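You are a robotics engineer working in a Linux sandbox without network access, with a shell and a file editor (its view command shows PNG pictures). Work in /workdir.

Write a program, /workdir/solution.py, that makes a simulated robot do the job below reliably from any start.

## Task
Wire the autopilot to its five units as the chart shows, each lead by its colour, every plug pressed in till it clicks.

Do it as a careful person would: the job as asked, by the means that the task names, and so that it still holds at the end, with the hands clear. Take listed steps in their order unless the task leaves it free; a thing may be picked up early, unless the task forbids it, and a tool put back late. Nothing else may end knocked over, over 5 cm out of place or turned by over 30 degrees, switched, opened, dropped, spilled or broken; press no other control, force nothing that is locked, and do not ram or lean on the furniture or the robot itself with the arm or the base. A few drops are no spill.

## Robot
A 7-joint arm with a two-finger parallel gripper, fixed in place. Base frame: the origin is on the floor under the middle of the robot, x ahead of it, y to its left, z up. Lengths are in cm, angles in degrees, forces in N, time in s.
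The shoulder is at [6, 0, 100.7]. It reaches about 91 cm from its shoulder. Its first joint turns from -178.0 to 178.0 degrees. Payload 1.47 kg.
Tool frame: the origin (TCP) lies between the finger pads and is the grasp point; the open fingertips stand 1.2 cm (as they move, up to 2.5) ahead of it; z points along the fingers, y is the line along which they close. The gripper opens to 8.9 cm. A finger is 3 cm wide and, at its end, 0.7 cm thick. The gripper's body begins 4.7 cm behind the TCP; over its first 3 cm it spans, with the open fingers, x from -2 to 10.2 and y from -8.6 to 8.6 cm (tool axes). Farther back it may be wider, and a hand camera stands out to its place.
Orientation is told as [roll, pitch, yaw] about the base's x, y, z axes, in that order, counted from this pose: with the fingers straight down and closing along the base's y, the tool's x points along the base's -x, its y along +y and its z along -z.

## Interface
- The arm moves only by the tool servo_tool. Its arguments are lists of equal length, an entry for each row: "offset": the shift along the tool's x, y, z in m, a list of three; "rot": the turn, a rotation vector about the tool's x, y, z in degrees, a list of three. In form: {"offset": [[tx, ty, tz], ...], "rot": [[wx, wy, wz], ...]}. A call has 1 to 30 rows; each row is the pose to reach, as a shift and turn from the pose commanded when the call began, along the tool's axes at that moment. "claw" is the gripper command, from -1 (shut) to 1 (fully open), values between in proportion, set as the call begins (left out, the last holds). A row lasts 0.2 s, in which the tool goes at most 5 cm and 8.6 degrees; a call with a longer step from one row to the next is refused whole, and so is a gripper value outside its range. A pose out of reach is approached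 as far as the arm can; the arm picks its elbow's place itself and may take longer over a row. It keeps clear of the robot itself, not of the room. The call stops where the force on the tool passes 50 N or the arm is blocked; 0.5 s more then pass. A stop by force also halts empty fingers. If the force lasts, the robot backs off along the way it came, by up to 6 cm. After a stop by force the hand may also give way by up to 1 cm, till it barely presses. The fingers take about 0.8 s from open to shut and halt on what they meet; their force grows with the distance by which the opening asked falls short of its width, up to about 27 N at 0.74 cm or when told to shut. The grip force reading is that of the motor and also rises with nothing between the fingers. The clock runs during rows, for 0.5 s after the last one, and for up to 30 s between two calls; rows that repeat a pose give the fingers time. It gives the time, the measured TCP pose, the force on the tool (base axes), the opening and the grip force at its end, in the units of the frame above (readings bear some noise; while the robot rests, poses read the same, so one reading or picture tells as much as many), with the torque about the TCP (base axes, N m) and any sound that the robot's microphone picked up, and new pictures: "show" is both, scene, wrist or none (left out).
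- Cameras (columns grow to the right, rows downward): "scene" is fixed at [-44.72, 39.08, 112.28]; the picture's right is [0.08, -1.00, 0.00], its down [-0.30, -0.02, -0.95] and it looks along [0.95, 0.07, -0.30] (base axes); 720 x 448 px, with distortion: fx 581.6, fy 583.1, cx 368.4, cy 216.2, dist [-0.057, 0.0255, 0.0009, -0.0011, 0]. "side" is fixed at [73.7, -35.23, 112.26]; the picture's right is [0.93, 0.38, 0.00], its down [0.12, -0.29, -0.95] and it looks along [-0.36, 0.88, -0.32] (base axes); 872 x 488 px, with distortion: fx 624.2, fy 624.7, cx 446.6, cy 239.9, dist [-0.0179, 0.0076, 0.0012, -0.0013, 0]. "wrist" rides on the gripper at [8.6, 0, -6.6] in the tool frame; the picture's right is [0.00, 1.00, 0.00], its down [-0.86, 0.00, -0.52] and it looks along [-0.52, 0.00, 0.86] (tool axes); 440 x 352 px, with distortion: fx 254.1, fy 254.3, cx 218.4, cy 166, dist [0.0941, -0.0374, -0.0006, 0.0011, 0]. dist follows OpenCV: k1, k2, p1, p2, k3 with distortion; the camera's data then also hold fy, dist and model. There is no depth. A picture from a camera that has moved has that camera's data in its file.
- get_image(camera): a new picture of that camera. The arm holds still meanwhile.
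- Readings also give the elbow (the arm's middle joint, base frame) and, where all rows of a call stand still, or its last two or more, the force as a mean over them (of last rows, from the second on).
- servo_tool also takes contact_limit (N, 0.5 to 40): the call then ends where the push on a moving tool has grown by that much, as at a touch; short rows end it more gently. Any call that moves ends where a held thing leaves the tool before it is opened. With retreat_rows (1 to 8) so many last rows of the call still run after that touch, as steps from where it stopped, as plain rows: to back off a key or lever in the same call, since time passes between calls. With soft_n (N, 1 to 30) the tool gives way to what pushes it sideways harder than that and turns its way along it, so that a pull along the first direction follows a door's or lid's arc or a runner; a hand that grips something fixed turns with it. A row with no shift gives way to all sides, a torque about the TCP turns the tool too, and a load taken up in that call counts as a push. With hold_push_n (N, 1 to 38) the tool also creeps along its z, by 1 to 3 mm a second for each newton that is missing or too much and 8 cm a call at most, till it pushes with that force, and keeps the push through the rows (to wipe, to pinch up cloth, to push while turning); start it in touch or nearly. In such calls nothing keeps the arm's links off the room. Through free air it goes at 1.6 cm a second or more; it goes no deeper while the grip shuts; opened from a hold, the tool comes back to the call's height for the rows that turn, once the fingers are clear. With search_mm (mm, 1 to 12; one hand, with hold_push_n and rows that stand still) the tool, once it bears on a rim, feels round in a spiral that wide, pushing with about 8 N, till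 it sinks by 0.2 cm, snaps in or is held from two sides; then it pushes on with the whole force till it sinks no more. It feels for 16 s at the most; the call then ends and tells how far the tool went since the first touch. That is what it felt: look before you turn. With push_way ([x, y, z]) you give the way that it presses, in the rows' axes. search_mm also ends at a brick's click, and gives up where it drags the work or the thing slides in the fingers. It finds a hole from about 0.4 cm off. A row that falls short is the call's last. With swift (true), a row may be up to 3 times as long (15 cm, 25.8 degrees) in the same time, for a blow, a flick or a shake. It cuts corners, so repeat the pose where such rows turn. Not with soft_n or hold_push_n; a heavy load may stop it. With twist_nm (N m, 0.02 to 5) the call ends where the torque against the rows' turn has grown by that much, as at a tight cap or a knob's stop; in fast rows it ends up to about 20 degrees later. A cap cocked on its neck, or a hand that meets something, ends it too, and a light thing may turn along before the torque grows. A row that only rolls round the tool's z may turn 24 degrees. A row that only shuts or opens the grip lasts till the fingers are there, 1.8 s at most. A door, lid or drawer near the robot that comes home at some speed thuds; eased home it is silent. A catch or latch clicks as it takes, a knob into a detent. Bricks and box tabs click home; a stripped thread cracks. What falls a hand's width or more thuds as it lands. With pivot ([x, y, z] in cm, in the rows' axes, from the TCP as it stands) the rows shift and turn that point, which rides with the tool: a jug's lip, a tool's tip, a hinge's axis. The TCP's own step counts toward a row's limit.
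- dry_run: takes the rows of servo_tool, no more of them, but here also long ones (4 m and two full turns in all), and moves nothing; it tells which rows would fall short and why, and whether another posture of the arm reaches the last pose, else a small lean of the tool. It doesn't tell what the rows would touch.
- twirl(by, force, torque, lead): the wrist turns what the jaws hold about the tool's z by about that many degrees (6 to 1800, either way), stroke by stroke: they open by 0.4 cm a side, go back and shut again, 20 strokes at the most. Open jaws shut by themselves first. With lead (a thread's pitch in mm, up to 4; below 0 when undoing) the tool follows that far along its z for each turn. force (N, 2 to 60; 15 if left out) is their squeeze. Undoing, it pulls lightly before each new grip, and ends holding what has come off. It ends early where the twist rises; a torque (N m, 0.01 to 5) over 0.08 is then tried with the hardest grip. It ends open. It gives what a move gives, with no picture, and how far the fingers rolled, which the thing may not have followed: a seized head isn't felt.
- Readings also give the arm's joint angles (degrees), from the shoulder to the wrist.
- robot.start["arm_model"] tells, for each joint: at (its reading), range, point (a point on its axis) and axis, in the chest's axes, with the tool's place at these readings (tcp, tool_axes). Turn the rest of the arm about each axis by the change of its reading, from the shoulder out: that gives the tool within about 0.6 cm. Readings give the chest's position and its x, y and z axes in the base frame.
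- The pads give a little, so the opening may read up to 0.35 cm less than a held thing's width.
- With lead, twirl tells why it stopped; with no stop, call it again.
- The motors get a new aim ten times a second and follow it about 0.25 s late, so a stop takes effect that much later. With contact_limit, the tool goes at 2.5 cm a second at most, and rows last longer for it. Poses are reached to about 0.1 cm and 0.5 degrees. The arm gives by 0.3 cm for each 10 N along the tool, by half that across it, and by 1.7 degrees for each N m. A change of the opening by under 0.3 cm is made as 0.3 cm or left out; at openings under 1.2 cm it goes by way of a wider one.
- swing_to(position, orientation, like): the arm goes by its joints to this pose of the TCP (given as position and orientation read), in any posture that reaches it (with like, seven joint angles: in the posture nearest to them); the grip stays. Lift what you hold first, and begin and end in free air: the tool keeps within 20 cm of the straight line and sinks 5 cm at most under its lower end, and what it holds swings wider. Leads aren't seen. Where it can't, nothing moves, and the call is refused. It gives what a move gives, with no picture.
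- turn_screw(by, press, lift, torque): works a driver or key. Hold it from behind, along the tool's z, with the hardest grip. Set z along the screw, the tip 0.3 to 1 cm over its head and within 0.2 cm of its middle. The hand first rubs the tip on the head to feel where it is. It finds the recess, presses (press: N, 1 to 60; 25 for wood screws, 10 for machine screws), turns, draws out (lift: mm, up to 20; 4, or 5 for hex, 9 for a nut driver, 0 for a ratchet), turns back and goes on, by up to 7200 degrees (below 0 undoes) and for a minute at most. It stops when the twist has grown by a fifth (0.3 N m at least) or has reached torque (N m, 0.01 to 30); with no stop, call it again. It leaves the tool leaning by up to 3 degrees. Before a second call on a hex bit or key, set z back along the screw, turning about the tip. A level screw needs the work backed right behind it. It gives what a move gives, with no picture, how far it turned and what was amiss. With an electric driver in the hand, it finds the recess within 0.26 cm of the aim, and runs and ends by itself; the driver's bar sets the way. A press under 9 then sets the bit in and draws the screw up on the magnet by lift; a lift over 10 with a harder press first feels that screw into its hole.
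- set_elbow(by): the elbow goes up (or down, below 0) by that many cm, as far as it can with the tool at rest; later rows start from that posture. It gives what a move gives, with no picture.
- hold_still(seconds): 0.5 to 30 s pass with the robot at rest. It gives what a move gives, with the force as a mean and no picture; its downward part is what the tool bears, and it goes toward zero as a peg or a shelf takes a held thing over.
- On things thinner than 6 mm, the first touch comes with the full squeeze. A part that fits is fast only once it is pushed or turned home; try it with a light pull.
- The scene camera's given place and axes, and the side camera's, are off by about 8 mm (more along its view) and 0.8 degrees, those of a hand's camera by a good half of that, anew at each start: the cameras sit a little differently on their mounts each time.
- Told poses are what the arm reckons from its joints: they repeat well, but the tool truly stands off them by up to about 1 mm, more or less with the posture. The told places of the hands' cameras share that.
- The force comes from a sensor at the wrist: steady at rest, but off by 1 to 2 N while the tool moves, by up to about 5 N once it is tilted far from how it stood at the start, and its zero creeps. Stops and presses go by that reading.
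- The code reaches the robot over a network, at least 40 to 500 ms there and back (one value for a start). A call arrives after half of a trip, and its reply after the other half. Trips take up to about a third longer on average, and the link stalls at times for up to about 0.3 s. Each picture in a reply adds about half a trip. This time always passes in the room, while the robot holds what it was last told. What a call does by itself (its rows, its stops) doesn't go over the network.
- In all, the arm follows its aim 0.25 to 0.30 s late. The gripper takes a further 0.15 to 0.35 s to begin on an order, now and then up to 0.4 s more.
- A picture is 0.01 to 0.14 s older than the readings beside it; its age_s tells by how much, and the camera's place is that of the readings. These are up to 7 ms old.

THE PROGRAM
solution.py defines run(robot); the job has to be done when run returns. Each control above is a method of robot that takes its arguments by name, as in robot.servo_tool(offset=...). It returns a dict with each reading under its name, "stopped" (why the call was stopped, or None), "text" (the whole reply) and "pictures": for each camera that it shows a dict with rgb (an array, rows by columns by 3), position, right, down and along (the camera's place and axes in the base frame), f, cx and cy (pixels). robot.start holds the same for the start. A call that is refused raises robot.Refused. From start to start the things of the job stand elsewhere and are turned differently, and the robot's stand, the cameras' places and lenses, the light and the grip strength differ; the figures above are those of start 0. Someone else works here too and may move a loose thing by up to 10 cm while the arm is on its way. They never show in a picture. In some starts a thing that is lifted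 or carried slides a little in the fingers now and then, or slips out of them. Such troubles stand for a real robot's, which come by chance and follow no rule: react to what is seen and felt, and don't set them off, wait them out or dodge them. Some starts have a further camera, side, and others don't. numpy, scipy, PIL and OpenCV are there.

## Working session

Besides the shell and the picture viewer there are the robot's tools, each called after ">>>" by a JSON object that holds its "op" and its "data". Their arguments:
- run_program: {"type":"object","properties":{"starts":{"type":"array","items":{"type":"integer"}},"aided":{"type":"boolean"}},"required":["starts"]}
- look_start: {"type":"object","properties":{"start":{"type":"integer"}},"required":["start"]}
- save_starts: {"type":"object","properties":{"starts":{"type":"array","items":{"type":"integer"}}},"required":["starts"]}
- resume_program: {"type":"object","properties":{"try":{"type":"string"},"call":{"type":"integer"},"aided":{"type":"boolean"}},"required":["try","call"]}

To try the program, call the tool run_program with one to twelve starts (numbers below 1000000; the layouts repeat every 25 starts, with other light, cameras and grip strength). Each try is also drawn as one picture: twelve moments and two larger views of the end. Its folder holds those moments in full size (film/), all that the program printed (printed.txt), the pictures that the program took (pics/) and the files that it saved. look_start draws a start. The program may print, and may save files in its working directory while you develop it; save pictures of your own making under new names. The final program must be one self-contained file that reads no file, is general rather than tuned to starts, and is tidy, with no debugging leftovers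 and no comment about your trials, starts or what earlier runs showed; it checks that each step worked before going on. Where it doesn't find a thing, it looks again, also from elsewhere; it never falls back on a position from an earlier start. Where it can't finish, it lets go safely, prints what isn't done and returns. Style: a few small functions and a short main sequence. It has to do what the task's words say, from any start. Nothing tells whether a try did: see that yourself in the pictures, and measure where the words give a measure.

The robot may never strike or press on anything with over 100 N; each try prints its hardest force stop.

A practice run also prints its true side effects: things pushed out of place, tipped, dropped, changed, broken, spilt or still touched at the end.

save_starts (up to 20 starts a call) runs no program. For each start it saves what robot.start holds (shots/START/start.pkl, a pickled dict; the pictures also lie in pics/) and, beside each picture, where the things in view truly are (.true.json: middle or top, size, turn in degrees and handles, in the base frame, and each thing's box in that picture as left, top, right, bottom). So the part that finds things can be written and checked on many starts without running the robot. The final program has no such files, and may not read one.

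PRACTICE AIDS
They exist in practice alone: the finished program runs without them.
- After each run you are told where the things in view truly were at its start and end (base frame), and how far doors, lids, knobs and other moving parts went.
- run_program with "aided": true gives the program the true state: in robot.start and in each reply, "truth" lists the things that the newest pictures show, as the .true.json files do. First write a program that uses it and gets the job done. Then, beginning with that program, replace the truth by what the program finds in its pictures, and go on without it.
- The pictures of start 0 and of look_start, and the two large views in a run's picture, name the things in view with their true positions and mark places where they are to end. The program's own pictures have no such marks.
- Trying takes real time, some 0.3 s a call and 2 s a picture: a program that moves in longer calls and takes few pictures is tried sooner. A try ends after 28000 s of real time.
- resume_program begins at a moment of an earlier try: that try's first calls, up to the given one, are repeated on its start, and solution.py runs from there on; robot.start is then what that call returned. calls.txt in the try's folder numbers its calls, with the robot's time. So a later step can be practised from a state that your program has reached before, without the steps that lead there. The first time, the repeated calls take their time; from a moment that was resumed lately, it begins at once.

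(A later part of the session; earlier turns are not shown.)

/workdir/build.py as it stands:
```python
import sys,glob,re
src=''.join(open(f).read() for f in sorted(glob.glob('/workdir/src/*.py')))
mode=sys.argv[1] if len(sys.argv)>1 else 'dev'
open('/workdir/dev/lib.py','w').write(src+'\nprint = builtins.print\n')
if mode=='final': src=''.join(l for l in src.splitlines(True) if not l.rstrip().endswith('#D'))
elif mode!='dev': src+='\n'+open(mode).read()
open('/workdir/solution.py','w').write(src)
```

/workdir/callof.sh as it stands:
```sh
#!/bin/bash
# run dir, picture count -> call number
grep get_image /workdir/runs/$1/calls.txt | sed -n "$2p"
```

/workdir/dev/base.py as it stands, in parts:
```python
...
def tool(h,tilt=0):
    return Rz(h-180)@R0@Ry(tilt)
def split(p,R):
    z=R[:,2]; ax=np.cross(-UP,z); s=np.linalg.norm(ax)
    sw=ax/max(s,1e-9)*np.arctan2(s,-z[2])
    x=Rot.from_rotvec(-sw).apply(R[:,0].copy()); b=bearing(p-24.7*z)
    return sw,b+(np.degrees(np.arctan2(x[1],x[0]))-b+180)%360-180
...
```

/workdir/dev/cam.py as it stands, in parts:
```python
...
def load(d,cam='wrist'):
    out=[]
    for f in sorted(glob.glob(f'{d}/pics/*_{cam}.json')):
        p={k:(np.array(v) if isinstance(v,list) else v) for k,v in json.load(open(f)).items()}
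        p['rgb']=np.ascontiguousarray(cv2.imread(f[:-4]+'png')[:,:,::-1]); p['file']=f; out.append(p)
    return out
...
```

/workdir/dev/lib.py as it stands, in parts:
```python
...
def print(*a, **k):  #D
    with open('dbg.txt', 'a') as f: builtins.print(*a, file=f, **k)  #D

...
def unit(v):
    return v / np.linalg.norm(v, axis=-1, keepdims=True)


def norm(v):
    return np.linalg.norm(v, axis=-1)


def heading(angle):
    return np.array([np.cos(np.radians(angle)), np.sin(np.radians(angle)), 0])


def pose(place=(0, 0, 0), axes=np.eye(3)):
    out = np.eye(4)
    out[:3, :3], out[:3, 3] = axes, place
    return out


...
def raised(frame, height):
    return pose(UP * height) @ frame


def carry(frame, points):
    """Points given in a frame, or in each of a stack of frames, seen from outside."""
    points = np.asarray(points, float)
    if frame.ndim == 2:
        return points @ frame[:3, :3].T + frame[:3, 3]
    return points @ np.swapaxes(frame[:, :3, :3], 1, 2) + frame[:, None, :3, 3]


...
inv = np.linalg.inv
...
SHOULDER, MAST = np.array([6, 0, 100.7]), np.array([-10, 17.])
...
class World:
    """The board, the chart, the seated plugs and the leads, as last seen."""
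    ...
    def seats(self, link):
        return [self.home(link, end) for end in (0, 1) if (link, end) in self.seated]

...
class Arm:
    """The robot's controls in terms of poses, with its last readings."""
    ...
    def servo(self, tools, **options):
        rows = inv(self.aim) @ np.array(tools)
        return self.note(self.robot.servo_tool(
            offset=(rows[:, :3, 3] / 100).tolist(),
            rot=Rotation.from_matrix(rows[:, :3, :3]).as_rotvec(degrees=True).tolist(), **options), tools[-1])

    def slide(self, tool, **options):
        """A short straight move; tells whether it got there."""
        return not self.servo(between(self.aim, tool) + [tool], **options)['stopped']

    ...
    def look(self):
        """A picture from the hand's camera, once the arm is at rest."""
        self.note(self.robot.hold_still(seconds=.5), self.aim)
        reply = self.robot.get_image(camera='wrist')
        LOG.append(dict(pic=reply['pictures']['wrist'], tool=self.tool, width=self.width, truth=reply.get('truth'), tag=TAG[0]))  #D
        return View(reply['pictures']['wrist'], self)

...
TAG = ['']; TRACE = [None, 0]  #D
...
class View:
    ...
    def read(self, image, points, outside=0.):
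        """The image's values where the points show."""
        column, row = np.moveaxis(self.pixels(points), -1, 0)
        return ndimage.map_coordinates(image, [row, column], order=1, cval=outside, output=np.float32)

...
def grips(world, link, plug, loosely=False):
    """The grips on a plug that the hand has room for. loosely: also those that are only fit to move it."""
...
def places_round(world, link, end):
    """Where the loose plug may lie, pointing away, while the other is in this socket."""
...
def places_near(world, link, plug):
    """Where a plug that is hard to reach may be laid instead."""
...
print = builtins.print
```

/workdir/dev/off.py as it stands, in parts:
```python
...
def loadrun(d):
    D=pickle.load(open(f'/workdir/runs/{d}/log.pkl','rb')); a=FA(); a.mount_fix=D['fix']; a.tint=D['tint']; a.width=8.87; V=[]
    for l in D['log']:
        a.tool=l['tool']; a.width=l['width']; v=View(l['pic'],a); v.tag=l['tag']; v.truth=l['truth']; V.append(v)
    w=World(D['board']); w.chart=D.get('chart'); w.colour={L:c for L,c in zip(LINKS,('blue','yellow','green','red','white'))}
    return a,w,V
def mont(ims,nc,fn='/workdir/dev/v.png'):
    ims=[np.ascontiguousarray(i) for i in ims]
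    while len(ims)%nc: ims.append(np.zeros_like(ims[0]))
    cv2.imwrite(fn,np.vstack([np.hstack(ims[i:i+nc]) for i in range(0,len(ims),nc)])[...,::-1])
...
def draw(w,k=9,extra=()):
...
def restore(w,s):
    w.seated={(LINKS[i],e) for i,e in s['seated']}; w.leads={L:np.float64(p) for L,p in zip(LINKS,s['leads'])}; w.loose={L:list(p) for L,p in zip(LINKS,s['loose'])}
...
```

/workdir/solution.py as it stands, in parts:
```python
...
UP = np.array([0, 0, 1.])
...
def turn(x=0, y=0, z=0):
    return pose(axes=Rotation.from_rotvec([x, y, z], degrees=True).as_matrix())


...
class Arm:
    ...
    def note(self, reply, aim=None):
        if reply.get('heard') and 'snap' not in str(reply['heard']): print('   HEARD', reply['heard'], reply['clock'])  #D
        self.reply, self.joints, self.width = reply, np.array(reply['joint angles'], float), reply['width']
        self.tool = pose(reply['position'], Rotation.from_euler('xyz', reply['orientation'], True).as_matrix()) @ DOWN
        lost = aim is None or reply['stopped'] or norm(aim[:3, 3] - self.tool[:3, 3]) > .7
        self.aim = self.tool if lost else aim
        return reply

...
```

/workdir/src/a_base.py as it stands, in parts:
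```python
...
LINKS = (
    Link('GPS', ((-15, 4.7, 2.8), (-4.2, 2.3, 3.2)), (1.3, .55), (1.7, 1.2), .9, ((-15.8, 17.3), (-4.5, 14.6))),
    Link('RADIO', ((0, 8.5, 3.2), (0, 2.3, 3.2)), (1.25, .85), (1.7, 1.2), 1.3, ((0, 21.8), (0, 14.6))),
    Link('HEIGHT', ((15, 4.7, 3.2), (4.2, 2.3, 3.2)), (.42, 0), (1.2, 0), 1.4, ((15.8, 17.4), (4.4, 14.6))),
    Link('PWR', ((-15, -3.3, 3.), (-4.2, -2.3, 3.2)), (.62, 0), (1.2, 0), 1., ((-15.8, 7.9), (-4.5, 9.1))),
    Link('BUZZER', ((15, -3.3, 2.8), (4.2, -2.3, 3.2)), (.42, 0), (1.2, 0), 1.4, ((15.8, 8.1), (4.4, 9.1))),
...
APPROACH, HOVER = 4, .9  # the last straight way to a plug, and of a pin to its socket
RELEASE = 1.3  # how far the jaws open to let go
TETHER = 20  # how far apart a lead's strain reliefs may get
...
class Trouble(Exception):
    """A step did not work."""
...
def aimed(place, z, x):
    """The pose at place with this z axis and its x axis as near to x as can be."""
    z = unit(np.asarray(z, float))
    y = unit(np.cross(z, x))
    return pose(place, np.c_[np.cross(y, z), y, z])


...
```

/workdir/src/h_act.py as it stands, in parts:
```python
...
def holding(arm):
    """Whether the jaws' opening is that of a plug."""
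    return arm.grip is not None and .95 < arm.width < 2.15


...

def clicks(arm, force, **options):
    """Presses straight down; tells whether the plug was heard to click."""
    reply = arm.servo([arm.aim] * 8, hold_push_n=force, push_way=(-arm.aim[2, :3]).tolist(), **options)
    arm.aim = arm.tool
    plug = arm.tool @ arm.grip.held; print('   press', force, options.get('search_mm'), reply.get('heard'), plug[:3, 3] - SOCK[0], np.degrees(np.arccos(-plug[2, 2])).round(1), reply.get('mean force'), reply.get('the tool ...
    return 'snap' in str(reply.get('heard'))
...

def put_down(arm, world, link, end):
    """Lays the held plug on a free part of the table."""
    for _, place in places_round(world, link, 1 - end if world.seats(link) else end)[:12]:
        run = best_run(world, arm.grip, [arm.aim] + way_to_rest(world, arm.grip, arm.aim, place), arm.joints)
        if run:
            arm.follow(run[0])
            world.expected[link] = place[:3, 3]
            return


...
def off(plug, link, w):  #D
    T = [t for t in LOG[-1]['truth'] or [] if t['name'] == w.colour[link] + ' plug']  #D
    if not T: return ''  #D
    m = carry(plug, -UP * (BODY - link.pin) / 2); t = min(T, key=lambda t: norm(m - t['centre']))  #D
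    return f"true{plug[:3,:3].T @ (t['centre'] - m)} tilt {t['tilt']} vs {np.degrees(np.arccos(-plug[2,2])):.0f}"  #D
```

```bash
cd /workdir; cat $(ls -d runs/* | tail -1)/dbg.txt | sed 's/  */ /g'
```

```text
14 {'search_mm': 4} None [ 0. 0.05 -1.87] [ 0. -1.9 0.1] [-1.0, -0.7, 1.2] [0.08, -0.1, 0.0] [39.6, 29.4, 77.4] 3 it sank and bears agai
28 {'soft_n': 1} None [ 0. 0.04 -2.51] [ 0.9 -6.1 0.1] [-3.8, -1.1, 22.9] [0.18, -0.51, 0.01] [39.6, 29.4, 77.2] 3 
out None [-0.18 -0.1 -2.56] [ 0.5 -3.5 -0.1] [3.3, 5.7, -11.9] [0.1, 0.28, 0.15] [39.5, 29.3, 77.0] 2 
14 {'search_mm': 4} None [-0.05 -0.05 -2.11] [-0.2 -2.9 0.2] [-0.6, -0.3, 2.1] [0.0, -0.01, -0.04] [39.6, 29.3, 77.3] 2 it sank and bears agai
28 {'search_mm': 2} None [-0.04 -0.06 -2.31] [-0.3 -3.4 0.3] [-2.0, 3.0, 6.4] [0.2, -0.12, 0.08] [39.6, 29.3, 77.2] 2 
out None [-0.06 -0.46 -1.22] [-0.2 -2.8 0.3] [-1.0, -0.1, 0.9] [0.0, 0.0, -0.04] [39.6, 29.0, 78.3] 3 
28 {'search_mm': 4} None [-0.04 0.07 -2.72] [ 1.1 -10.1 0.4] [-2.5, -1.2, 4.3] [0.01, -0.02, -0.04] [39.6, 29.4, 77.3] 2 it sank and bears agai
out None [-0.01 0.15 -1.29] [ 1.1 -9.9 0.3] [-1.2, -0.3, 0.8] [0.02, -0.01, -0.02] [39.6, 29.4, 78.7] 3 
14 {'search_mm': 4} None [-0.13 0.06 -1.84] [-1. -0.7 -1.3] [-0.1, -3.8, 10.5] [-0.05, -0.17, -0.04] [38.9, 29.3, 78.0] 25 
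18 {} None [ 0. 0.12 -1.97] [-0.3 -1.2 -0.7] [-0.1, -4.7, 17.5] [-0.09, -0.21, -0.06] [39.0, 29.3, 77.9] 28 
24 {} None [ 0.3 0.23 -2.23] [-0.3 -1.6 -0.7] [2.0, -4.5, 21.7] [-0.08, -0.31, -0.06] [39.2, 29.4, 77.8] 35 
30 {} None [ 0.52 0.36 -2.66] [-0.4 -2.2 -0.4] [3.7, -4.5, 30.1] [-0.02, -0.28, -0.05] [39.4, 29.5, 77.7] 44 
out None [-0.38 0.18 -2.63] [-0.8 -0.2 -0.8] [-1.2, -0.2, 1.7] [-0.02, 0.0, -0.06] [38.4, 29.4, 77.6] 46 
```

```bash
cd /workdir; cat > dev/e10.py <<'E'
def run(robot):
    arm = Arm(robot); top = arm.tool.copy()
    def say(tag, r):
        d = inv(top) @ arm.tool; arm.aim = arm.tool
        T=[t for t in robot.get_image(camera='wrist')['truth'] if t['name'].endswith(' plug')]; t=min(T,key=lambda t:norm(t['centre']-carry(arm.tool,(0,0,2))))
        print(tag, r.get('heard'), (arm.tool[:3,3]-top[:3,3]).round(1), np.degrees(Rotation.from_matrix(d[:3,:3]).magnitude()).round(), np.round(r['wrist_force']), t['centre'][2], t['tilt'], end=' | ')
        return 'snap' in str(r.get('heard'))
    def push(f, n=10, comp=2, wig=0, **o):
        way = unit(-arm.aim[2,:3]*(1,1,comp)); rows=[pose(wig*heading(90*i)*(i<n-1))@arm.aim for i in range(n)]
        return say(f'{f}', arm.servo(rows, hold_push_n=f, push_way=way.tolist(), **o))
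    def again():
        for k in range(2): r=arm.servo([raised(arm.aim, 1.)]*3); arm.aim=arm.tool
        arm.slide(top); arm.aim=arm.tool; arm.slide(top); print(); arm.slide(raised(top,-.7))
    arm.slide(raised(top,-.7))
    for rep in range(2):
        print('comp', end=' '); push(12, comp=1, search_mm=4) or push(26); again()
        print('comp+wig', end=' '); push(12, comp=1, search_mm=4) or push(24, 17, wig=.1); again()
        print('search comp', end=' '); push(28, search_mm=4); again()
E
python3 build.py dev/e10.py
```

```text
(no output)
```

>>> {"op": "resume_program", "data": {"try": "018_start203", "call": 291, "aided": true}}

```text
start 203: the program ran to its end; ended at 698 s after 51 calls; force stops 0; side effects: ap green lead a is still touched; picture: runs/020_start203/film.png
truly, at the start (base frame, cm): red lead middle [5.0, 53.4, 73.3]; red plug middle [10.0, 45.9, 73.6], turned -132.0 degrees; red plug middle [12.9, 49.2, 73.6], turned -132.0 degrees; blue lead middle [15.1, 55.9, 73.3]; blue plug middle [19.5, 48.0, 73.6], turned -137.0 degrees; blue plug middle [22.6, 51.0, 73.6], turned -138.0 degrees; yellow lead middle [17.2, 63.0, 73.3]; yellow plug middle [23.9, 56.8, 73.6], turned -120.0 degrees; yellow plug middle [25.8, 60.0, 73.6], turned -121.0 degrees; green lead middle [66.0, 15.6, 73.3]; green plug middle [57.4, 19.0, 73.6], turned 55.0 degrees; green plug middle [60.0, 22.6, 73.6], turned 55.0 degrees; white lead middle [61.5, 10.1, 73.3]; white plug middle [52.3, 11.0, 73.6], turned 71.0 degrees; white plug middle [53.7, 15.2, 73.6], turned 71.0 degrees; wiring chart middle [54.4, 47.0, 87.5], turned -46.0 degrees
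truly, at the end (base frame, cm): red lead middle [5.0, 53.4, 73.3]; red plug middle [10.0, 45.9, 73.6], turned -132.0 degrees; red plug middle [12.9, 49.2, 73.6], turned -132.0 degrees; blue lead middle [15.1, 55.9, 73.3]; blue plug middle [19.5, 48.0, 73.6], turned -137.0 degrees; blue plug middle [22.6, 51.0, 73.6], turned -138.0 degrees; yellow lead middle [47.3, 34.7, 79.4]; yellow plug middle [41.0, 36.7, 76.9], turned 135.0 degrees; yellow plug middle [43.9, 39.4, 73.9], turned 128.0 degrees; green lead middle [48.3, 26.2, 82.9]; green plug middle [38.7, 29.1, 79.5], turned 163.0 degrees; green plug middle [48.9, 23.4, 76.8], turned -159.0 degrees; white lead middle [61.5, 10.1, 73.3]; white plug middle [52.3, 11.0, 73.6], turned 71.0 degrees; white plug middle [53.7, 15.2, 73.6], turned 71.0 degrees; wiring chart middle [54.4, 47.0, 87.5], turned -46.0 degrees
```

```bash
cd /workdir; cat $(ls -d runs/* | tail -1)/dbg.txt | sed 's/  */ /g'; grep -B8 -m1 'did not' runs/018_start202/dbg.txt | cut -c1-120;  n=$(grep -B8 -m1 'did not' runs/018_start202/dbg.txt | grep plan | awk '{print $NF}'); ./callof.sh 018_start202 $((n+3))
```

```text
comp 12 None [-0.2 0.1 -2.1] 4.0 [-3. 0. 10.] 77.3 2 | 26 None [ 0. 0.2 -2.5] 5.0 [-7. -4. 25.] 77.2 4 | 
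comp+wig 12 None [ 0. 0.1 -2.3] 2.0 [-1. -0. 2.] 77.3 2 | 24 None [ 0.1 0.1 -2.4] 3.0 [-10. -6. 22.] 77.3 4 | 
search comp 28 None [ 1.1 0.3 -2.6] 9.0 [-2. -1. 2.] 77.7 24 | 
comp 12 None [ 0.1 0.1 -2.1] 1.0 [-1. 2. 8.] 77.9 31 | 26 None [ 0.6 0.2 -2.7] 1.0 [-5. -2. 27.] 77.6 45 | 
comp+wig 12 None [-0. -0.1 -2.6] 1.0 [ 2. -0. 9.] 77.6 45 | 24 None [-0. -0. -2.6] 1.0 [-5. -4. 26.] 77.6 46 | 
search comp 28 None [ 1.3 -0.3 -2.6] 1.0 [-1. 5. 10.] 77.6 46 | 
   grip 1.73 [-0.02  0.05 -0.04] true[ 0.    0.04 -0.06] tilt 90 vs 90
yellow 0 plan c12 g3 a50B b1 w1.7 at[-28  13] dip4 roll0 rest[-19  17] move none t 788.7 n 70
   ready 0.84 [ 0.   -0.01  0.13] true[0.41 0.03 0.04] tilt 90 vs 86
   grip 1.79 [ 0.05  0.01 -0.03] true[0.42 0.04 0.14] tilt 90 vs 86
   hover 1.79 true[ 0.44 -0.    0.13] tilt 4 vs 0
   press 14 4 None [0.39 0.14 1.38] 1.5 [0.89, -1.63, 8.75] [0.35, 0.05, -0.54] 
   hover 1.73 true[ 0.49 -0.05  0.05] tilt 5 vs 1
   press 14 9 None [-0.23 -0.95  1.19] 0.1 [0.2, -0.36, 8.62] [-0.17, -0.54, -0.2] 
  TROUBLE the plug did not click t 880.9
380 837.7 s get_image
```

```bash
cd /workdir; cat > dev/e10.py <<'E'
def run(robot):
    arm = Arm(robot); top = arm.tool.copy(); R=turn(z=45)[:3,:3]
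    def say(r):
        d = inv(top) @ arm.tool
        T=[t for t in robot.get_image(camera='wrist')['truth'] if t['name'].endswith(' plug')]; t=min(T,key=lambda t:norm(t['centre']-carry(arm.tool,(0,0,2))))
        f=np.array(r['mean force'])-f0
        print(r.get('heard') or '', R@(arm.aim[:3,3]-top[:3,3]), R@(arm.tool[:3,3]-top[:3,3]), np.degrees(Rotation.from_matrix(d[:3,:3]).magnitude()).round(1), (R@f).round(1), R@r['moment'], t['centre'], t['tilt'])
        return f
    arm.slide(raised(top,-.7)); f0=np.array(robot.hold_still(seconds=.5)['mean force']); f=np.zeros(3)
    for i in range(22):
        step = -UP*(.25 if f[2]<3 else .15 if f[2]<22 else 0) + f*(1,1,0)*.012*(i>=8)
        r=arm.servo([pose(step)@arm.aim]*4); f=say(r)
        if r.get('heard'): break
E
python3 build.py dev/e10.py; sed -i 's/norm(aim\[:3, 3\] - self.tool\[:3, 3\]) > .7/norm(aim[:3, 3] - self.tool[:3, 3]) > 1.7/' solution.py
```

```text
(no output)
```

>>> {"op": "resume_program", "data": {"try": "018_start203", "call": 291, "aided": true}}

```text
start 203: the program ran to its end; ended at 600 s after 46 calls; force stops 0; side effects: ap green lead a is still touched; picture: runs/021_start203/film.png
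truly, at the start (base frame, cm): red lead middle [5.0, 53.4, 73.3]; red plug middle [10.0, 45.9, 73.6], turned -132.0 degrees; red plug middle [12.9, 49.2, 73.6], turned -132.0 degrees; blue lead middle [15.1, 55.9, 73.3]; blue plug middle [19.5, 48.0, 73.6], turned -137.0 degrees; blue plug middle [22.6, 51.0, 73.6], turned -138.0 degrees; yellow lead middle [17.2, 63.0, 73.3]; yellow plug middle [23.9, 56.8, 73.6], turned -120.0 degrees; yellow plug middle [25.8, 60.0, 73.6], turned -121.0 degrees; green lead middle [66.0, 15.6, 73.3]; green plug middle [57.4, 19.0, 73.6], turned 55.0 degrees; green plug middle [60.0, 22.6, 73.6], turned 55.0 degrees; white lead middle [61.5, 10.1, 73.3]; white plug middle [52.3, 11.0, 73.6], turned 71.0 degrees; white plug middle [53.7, 15.2, 73.6], turned 71.0 degrees; wiring chart middle [54.4, 47.0, 87.5], turned -46.0 degrees
truly, at the end (base frame, cm): red lead middle [5.0, 53.4, 73.3]; red plug middle [10.0, 45.9, 73.6], turned -132.0 degrees; red plug middle [12.9, 49.2, 73.6], turned -132.0 degrees; blue lead middle [15.1, 55.9, 73.3]; blue plug middle [19.5, 48.0, 73.6], turned -137.0 degrees; blue plug middle [22.6, 51.0, 73.6], turned -138.0 degrees; yellow lead middle [47.3, 34.7, 79.4]; yellow plug middle [41.0, 36.7, 76.9], turned 135.0 degrees; yellow plug middle [43.9, 39.4, 73.9], turned 128.0 degrees; green lead middle [46.9, 25.7, 82.9]; green plug middle [39.7, 29.4, 77.4], turned 172.0 degrees; green plug middle [48.9, 23.4, 76.8], turned -159.0 degrees; white lead middle [61.5, 10.1, 73.3]; white plug middle [52.3, 11.0, 73.6], turned 71.0 degrees; white plug middle [53.7, 15.2, 73.6], turned 71.0 degrees; wiring chart middle [54.4, 47.0, 87.5], turned -46.0 degrees
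```

```bash
cd /workdir; cat $(ls -d runs/* | tail -1)/dbg.txt | sed 's/  */ /g'
```

```text
 [ 0. 0. -0.95] [ 0.04 -0.02 -0.96] 0.0 [ 0.1 -0.4 -0.1] [0.04 0.03 0. ] [39.7, 29.4, 78.2] 1
 [ 0. 0. -1.2] [-0.05 -0.11 -1.22] 0.1 [-0.2 -1.5 1.4] [0.06 0.03 0.02] [39.6, 29.3, 77.9] 1
 [ 0. 0. -1.45] [-0.06 -0.08 -1.34] 0.2 [-0.5 -2. 4.4] [ 0.01 0.01 -0.02] [39.6, 29.3, 77.8] 1
 [ 0. 0. -1.6] [-0.03 -0.04 -1.41] 0.3 [-0.5 -2. 5.4] [ 0.04 0. -0.01] [39.6, 29.4, 77.7] 1
 [ 0. 0. -1.75] [-0.01 0.02 -1.67] 0.2 [-0.1 -0.5 3.5] [ 0.04 0. -0.02] [39.6, 29.4, 77.5] 3
 [ 0. 0. -1.9] [-0.02 0.02 -1.68] 0.4 [ 0.3 -1.7 6.7] [ 0.06 -0.09 -0.07] [39.6, 29.4, 77.5] 3
 [ 0. 0. -2.05] [-0.02 0.05 -1.72] 0.5 [ 0.4 -2. 8.4] [ 0.08 -0.13 -0.1 ] [39.6, 29.4, 77.4] 3
 [ 0. 0. -2.2] [-0.01 0.04 -1.72] 0.6 [-0.4 -2.1 10.8] [ 0.13 -0.11 -0.06] [39.6, 29.4, 77.4] 3
 [-0.01 -0.03 -2.35] [ 0.01 0.08 -1.76] 0.9 [-0.3 -3.2 14.3] [ 0.25 -0.15 -0.05] [39.6, 29.4, 77.4] 4
 [-0.01 -0.06 -2.5 ] [ 0.04 0.13 -1.79] 1.1 [-0.6 -4. 16.4] [ 0.24 -0.23 -0.11] [39.6, 29.4, 77.4] 5
 [-0.01 -0.11 -2.65] [ 0.04 0.13 -1.8 ] 1.3 [-0.7 -3.4 18.2] [ 0.3 -0.23 -0.11] [39.7, 29.4, 77.4] 5
 [-0.02 -0.15 -2.8 ] [ 0.02 0.15 -1.91] 1.6 [ 0.7 -3.1 20.6] [ 0.35 -0.28 -0.07] [39.7, 29.4, 77.4] 5
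 [-0.01 -0.19 -2.95] [ 0.04 0.14 -1.96] 1.6 [ 0.2 -2.3 21. ] [ 0.36 -0.29 -0.05] [39.7, 29.4, 77.4] 5
 [-0.01 -0.22 -3.1 ] [ 0.06 0.15 -2.07] 1.7 [ 0.1 -2.3 21.5] [ 0.37 -0.28 -0.05] [39.7, 29.4, 77.4] 5
 [-0.01 -0.24 -3.25] [ 0.05 0.15 -2.14] 1.9 [ 0.4 -2.6 23.7] [ 0.45 -0.28 -0.06] [39.7, 29.4, 77.4] 5
 [-0.01 -0.28 -3.25] [ 0.05 0.15 -2.15] 1.9 [ 0.6 -2.4 23.6] [ 0.44 -0.3 -0.08] [39.7, 29.4, 77.4] 5
 [ 0. -0.3 -3.25] [ 0.06 0.14 -2.16] 1.9 [-0. -1.3 23.3] [ 0.45 -0.34 -0.08] [39.7, 29.4, 77.4] 5
 [ 0. -0.32 -3.25] [ 0.06 0.14 -2.16] 1.9 [-0. -1.3 23.3] [ 0.44 -0.28 -0.05] [39.7, 29.4, 77.4] 5
 [ 0. -0.33 -3.25] [ 0.06 0.14 -2.16] 1.9 [-0.1 -1.3 23.3] [ 0.43 -0.25 -0.02] [39.7, 29.4, 77.4] 5
 [-0. -0.35 -3.25] [ 0.06 0.13 -2.16] 1.9 [-0.1 -1.3 23.2] [ 0.42 -0.29 -0.07] [39.7, 29.4, 77.4] 5
 [-0. -0.36 -3.25] [ 0.06 0.13 -2.16] 1.9 [-0. -1.3 23.2] [ 0.46 -0.28 -0.03] [39.7, 29.4, 77.4] 5
 [-0. -0.38 -3.25] [ 0.06 0.13 -2.16] 1.9 [-0.1 -1.3 23.2] [ 0.47 -0.28 -0.03] [39.7, 29.4, 77.4] 5
```

```bash
cd /workdir; cat > dev/e10.py <<'E'
def run(robot):
    arm = Arm(robot); top = arm.tool.copy()
    def say(tag, r):
        d = inv(top) @ arm.tool; arm.aim = arm.tool
        T=[t for t in robot.get_image(camera='wrist')['truth'] if t['name'].endswith(' plug')]; t=min(T,key=lambda t:norm(t['centre']-carry(arm.tool,(0,0,2))))
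        print(tag, r.get('heard'), (arm.tool[:3,3]-top[:3,3]).round(1), np.degrees(Rotation.from_matrix(d[:3,:3]).magnitude()).round(), np.round(r['wrist_force']), t['centre'][2], t['tilt'], end=' | ')
        return 'snap' in str(r.get('heard'))
    def push(f, n=10, comp=.5, wig=0, **o):
        way = unit(-arm.aim[2,:3]*(1,1,comp)); rows=[pose(wig*min(i/14,1)*heading(60*i)*(i<n-2))@arm.aim for i in range(n)]
        return say(f'{f}', arm.servo(rows, hold_push_n=f, push_way=way.tolist(), **o))
    def again():
        for k in range(2): r=arm.servo([raised(arm.aim, 1.)]*3); arm.aim=arm.tool
        arm.slide(top); arm.aim=arm.tool; arm.slide(top); print(); arm.slide(raised(top,-.7))
    arm.slide(raised(top,-.7))
    for rep in range(2):
        print('comp+wig', end=' '); push(10, comp=1, search_mm=4) or push(22, 28, wig=.4); again()
        print('comp', end=' '); push(10, comp=1, search_mm=4) or push(24); again()
        print('direct', end=' '); push(22, 28, wig=.4); again()
E
python3 build.py dev/e10.py
```

```text
(no output)
```

>>> {"op": "resume_program", "data": {"try": "018_start203", "call": 291, "aided": true}}

```text
start 203: the program ran to its end; ended at 701 s after 51 calls; force stops 0; side effects: ap green lead a is still touched; picture: runs/022_start203/film.png
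truly, at the start (base frame, cm): red lead middle [5.0, 53.4, 73.3]; red plug middle [10.0, 45.9, 73.6], turned -132.0 degrees; red plug middle [12.9, 49.2, 73.6], turned -132.0 degrees; blue lead middle [15.1, 55.9, 73.3]; blue plug middle [19.5, 48.0, 73.6], turned -137.0 degrees; blue plug middle [22.6, 51.0, 73.6], turned -138.0 degrees; yellow lead middle [17.2, 63.0, 73.3]; yellow plug middle [23.9, 56.8, 73.6], turned -120.0 degrees; yellow plug middle [25.8, 60.0, 73.6], turned -121.0 degrees; green lead middle [66.0, 15.6, 73.3]; green plug middle [57.4, 19.0, 73.6], turned 55.0 degrees; green plug middle [60.0, 22.6, 73.6], turned 55.0 degrees; white lead middle [61.5, 10.1, 73.3]; white plug middle [52.3, 11.0, 73.6], turned 71.0 degrees; white plug middle [53.7, 15.2, 73.6], turned 71.0 degrees; wiring chart middle [54.4, 47.0, 87.5], turned -46.0 degrees
truly, at the end (base frame, cm): red lead middle [5.0, 53.4, 73.3]; red plug middle [10.0, 45.9, 73.6], turned -132.0 degrees; red plug middle [12.9, 49.2, 73.6], turned -132.0 degrees; blue lead middle [15.1, 55.9, 73.3]; blue plug middle [19.5, 48.0, 73.6], turned -137.0 degrees; blue plug middle [22.6, 51.0, 73.6], turned -138.0 degrees; yellow lead middle [47.3, 34.7, 79.4]; yellow plug middle [41.0, 36.7, 76.9], turned 135.0 degrees; yellow plug middle [43.9, 39.4, 73.9], turned 128.0 degrees; green lead middle [45.3, 25.4, 83.6]; green plug middle [40.0, 29.6, 79.8], turned 169.0 degrees; green plug middle [48.9, 23.4, 76.8], turned -159.0 degrees; white lead middle [61.5, 10.1, 73.3]; white plug middle [52.3, 11.0, 73.6], turned 71.0 degrees; white plug middle [53.7, 15.2, 73.6], turned 71.0 degrees; wiring chart middle [54.4, 47.0, 87.5], turned -46.0 degrees
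```

```bash
cd /workdir; cat $(ls -d runs/* | tail -1)/dbg.txt | sed 's/  */ /g'
```

```text
comp+wig 10 None [-0.1 0.1 -2.2] 4.0 [-1. 0. 7.] 77.3 2 | 22 snap [-0.1 0.2 -2.7] 5.0 [-1. -2. 20.] 76.8 1 | HEARD pop 593.2

comp 10 None [ 0.5 0.4 -1.6] 3.0 [-4. 2. 8.] 78.1 13 | 24 None [ 0.2 0.4 -2.1] 4.0 [-8. -2. 26.] 78.0 21 | 
direct 22 None [-0.9 0. -2.6] 2.0 [-6. -5. 24.] 77.8 35 | 
comp+wig 10 None [ 0. 0.1 -2.6] 1.0 [ 3. -3. 10.] 77.8 37 | 22 None [-0. 0.1 -2.6] 1.0 [ 0. -5. 22.] 77.8 38 | 
comp 10 None [ 0.1 -0.1 -2.6] 1.0 [2. 2. 8.] 77.8 38 | 24 None [ 0.1 -0.1 -2.7] 2.0 [ 1. -3. 26.] 77.9 38 | 
direct 22 None [-0.7 -0.1 -2.6] 1.0 [-3. -4. 21.] 77.8 37 | 
```

```bash
cd /workdir; python3 - <<'E'
p='src/h_act.py'; s=open(p).read()
a=s.index("def clicks("); b=s.index("def put_down(")
s=s[:a]+'''def clicks(arm, rows, force, way, **options):
    """Presses through the rows; tells whether the plug was heard to click."""
    reply = arm.servo(rows, hold_push_n=force, push_way=unit(way).tolist(), **options)
    arm.aim = arm.tool
    plug = arm.tool @ arm.grip.held; print('   press', force, options.get('search_mm'), reply.get('heard'), plug[:3, 3] - SOCK[0], np.degrees(np.arccos(-plug[2, 2])).round(1), reply['wrist_force'], reply.get('the tool went since the first touch'), str(reply['stopped'])[17:30]) if force > 5 or reply.get('heard') else 0  #D
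    return 'snap' in str(reply.get('heard'))
SOCK = [0]  #D


def press_through(arm):
    """Presses a plug that has entered its socket, circling a little so that it does not jam, then eases off."""
    way = -arm.aim[2, :3] * (1, 1, GIVE)
    for force, radius in ((20, .35), (26, .6)):
        rows = [pose(radius * min(row / 14, 1) * heading(60 * row)) @ arm.aim for row in range(26)] + [arm.aim] * 2
        if clicks(arm, rows, force, way) | clicks(arm, [arm.aim] * 6, 4, way):
            return True
    return False


def press_home(arm, world, link, end):
    """Lowers the held plug onto its socket, feels for the hole and presses till it clicks."""
    socket = world.socket(link, end)
    SOCK[0] = socket  #D
    hover = aimed(socket + (link.pin + HOVER) * UP, -UP, (arm.aim @ arm.grip.held)[:3, 0]) @ inv(arm.grip.held)
    for reach in (4, 9):
        arm.slide(hover)
        TAG[0] = 'hover'; arm.look()  #D
        print('   hover', arm.width, off(arm.tool @ arm.grip.held, link, world))  #D
        if not holding(arm):
            raise Trouble('the plug slipped out')
        arm.slide(raised(hover, .2 - HOVER), contact_limit=4)
        if clicks(arm, [arm.aim] * 2, 10, -arm.aim[2, :3], search_mm=reach):
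            return
        entered = (arm.tool @ arm.grip.held)[2, 3] - socket[2] < link.pin - .2
        if entered and press_through(arm):
            return
        arm.slide(raised(arm.aim, link.pin + HOVER))
        if entered:
            break
    raise Trouble('the plug did not click')


'''+s[b:]
open(p,'w').write(s)
p='src/a_base.py'; s=open(p).read()
s=s.replace("RELEASE = 1.3","GIVE = .5  # how much the hand gives along the fingers, as a share of how much across them\nRELEASE = 1.3")
open(p,'w').write(s)
E
python3 build.py; cd dev; cat > t12.py <<'E'
# collect all planning states of a batch
from off import *
import sys,re
S=[]
for d in sorted(glob.glob(f'/workdir/runs/{sys.argv[1]}_start*')):
    D=pickle.load(open(d+'/log.pkl','rb')); seen=set()
    for l in open(d+'/dbg.txt'):
        if ' plan ' in l:
            t=l.split(); n=int(t[-1]); li=('blue','yellow','green','red','white').index(t[0]); st=D['log'][n-1]['state']
            key=(li,t[1],tuple(np.round(st['loose'][li][0][:2,3]/2)))
            if key in seen: continue
            seen.add(key); S.append(dict(run=d[-12:],n=n,li=li,end=int(t[1]),state=st,board=D['board'],chart=D['chart'],line=l))
pickle.dump(S,open(f'states{sys.argv[1]}.pkl','wb')); print(len(S))
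E
cat >> off.py <<'E'
def world_at(s):
    w=World(s['board']); w.chart=s['chart']; w.colour=dict(zip(LINKS,('blue','yellow','green','red','white'))); restore(w,s['state']); return w,LINKS[s['li']]
E
python3 t12.py 018; cat > t13.py <<'E'
from off import *
ims=[]
for s in pickle.load(open('states018.pkl','rb')):
    if 'plan none move none' not in s['line']: continue
    w,L=world_at(s); out=[]
    for p in w.loose[L]:
        G=sorted(grips(w,L,p,True),key=lambda g:g.cost)
        pl=places_round(w,L,1-s['end']) if w.seats(L) else places_near(w,L,p)
        out.append(f"at{carry(inv(w.board),p[:3,3]).round(1)} r{norm(p[:2,3]-SHOULDER[:2]):.0f} grips {len(G)} {G[0].cost if G else 0:.0f} places {len(pl)}")
    print(s['run'][-3:],s['n'],w.colour[L],s['end'],*out)
    im=draw(w,5)[:210]; cv2.putText(im,f"{s['run'][-3:]} {s['n']} {w.colour[L]}",(3,15),0,.5,(0,0,0),1); ims.append(im)
mont(ims,3)
E
python3 t13.py
```

```text
Traceback (most recent call last):
  File "/workdir/dev/t12.py", line 10, in <module>
    key=(li,t[1],tuple(np.round(st['loose'][li][0][:2,3]/2)))
                                ~~~~~~~~~~~~~~~^^^
IndexError: list index out of range
Traceback (most recent call last):
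  File "/workdir/dev/t13.py", line 3, in <module>
    for s in pickle.load(open('states018.pkl','rb')):
                         ~~~~^^^^^^^^^^^^^^^^^^^^^^
FileNotFoundError: [Errno 2] No such file or directory: 'states018.pkl'
```

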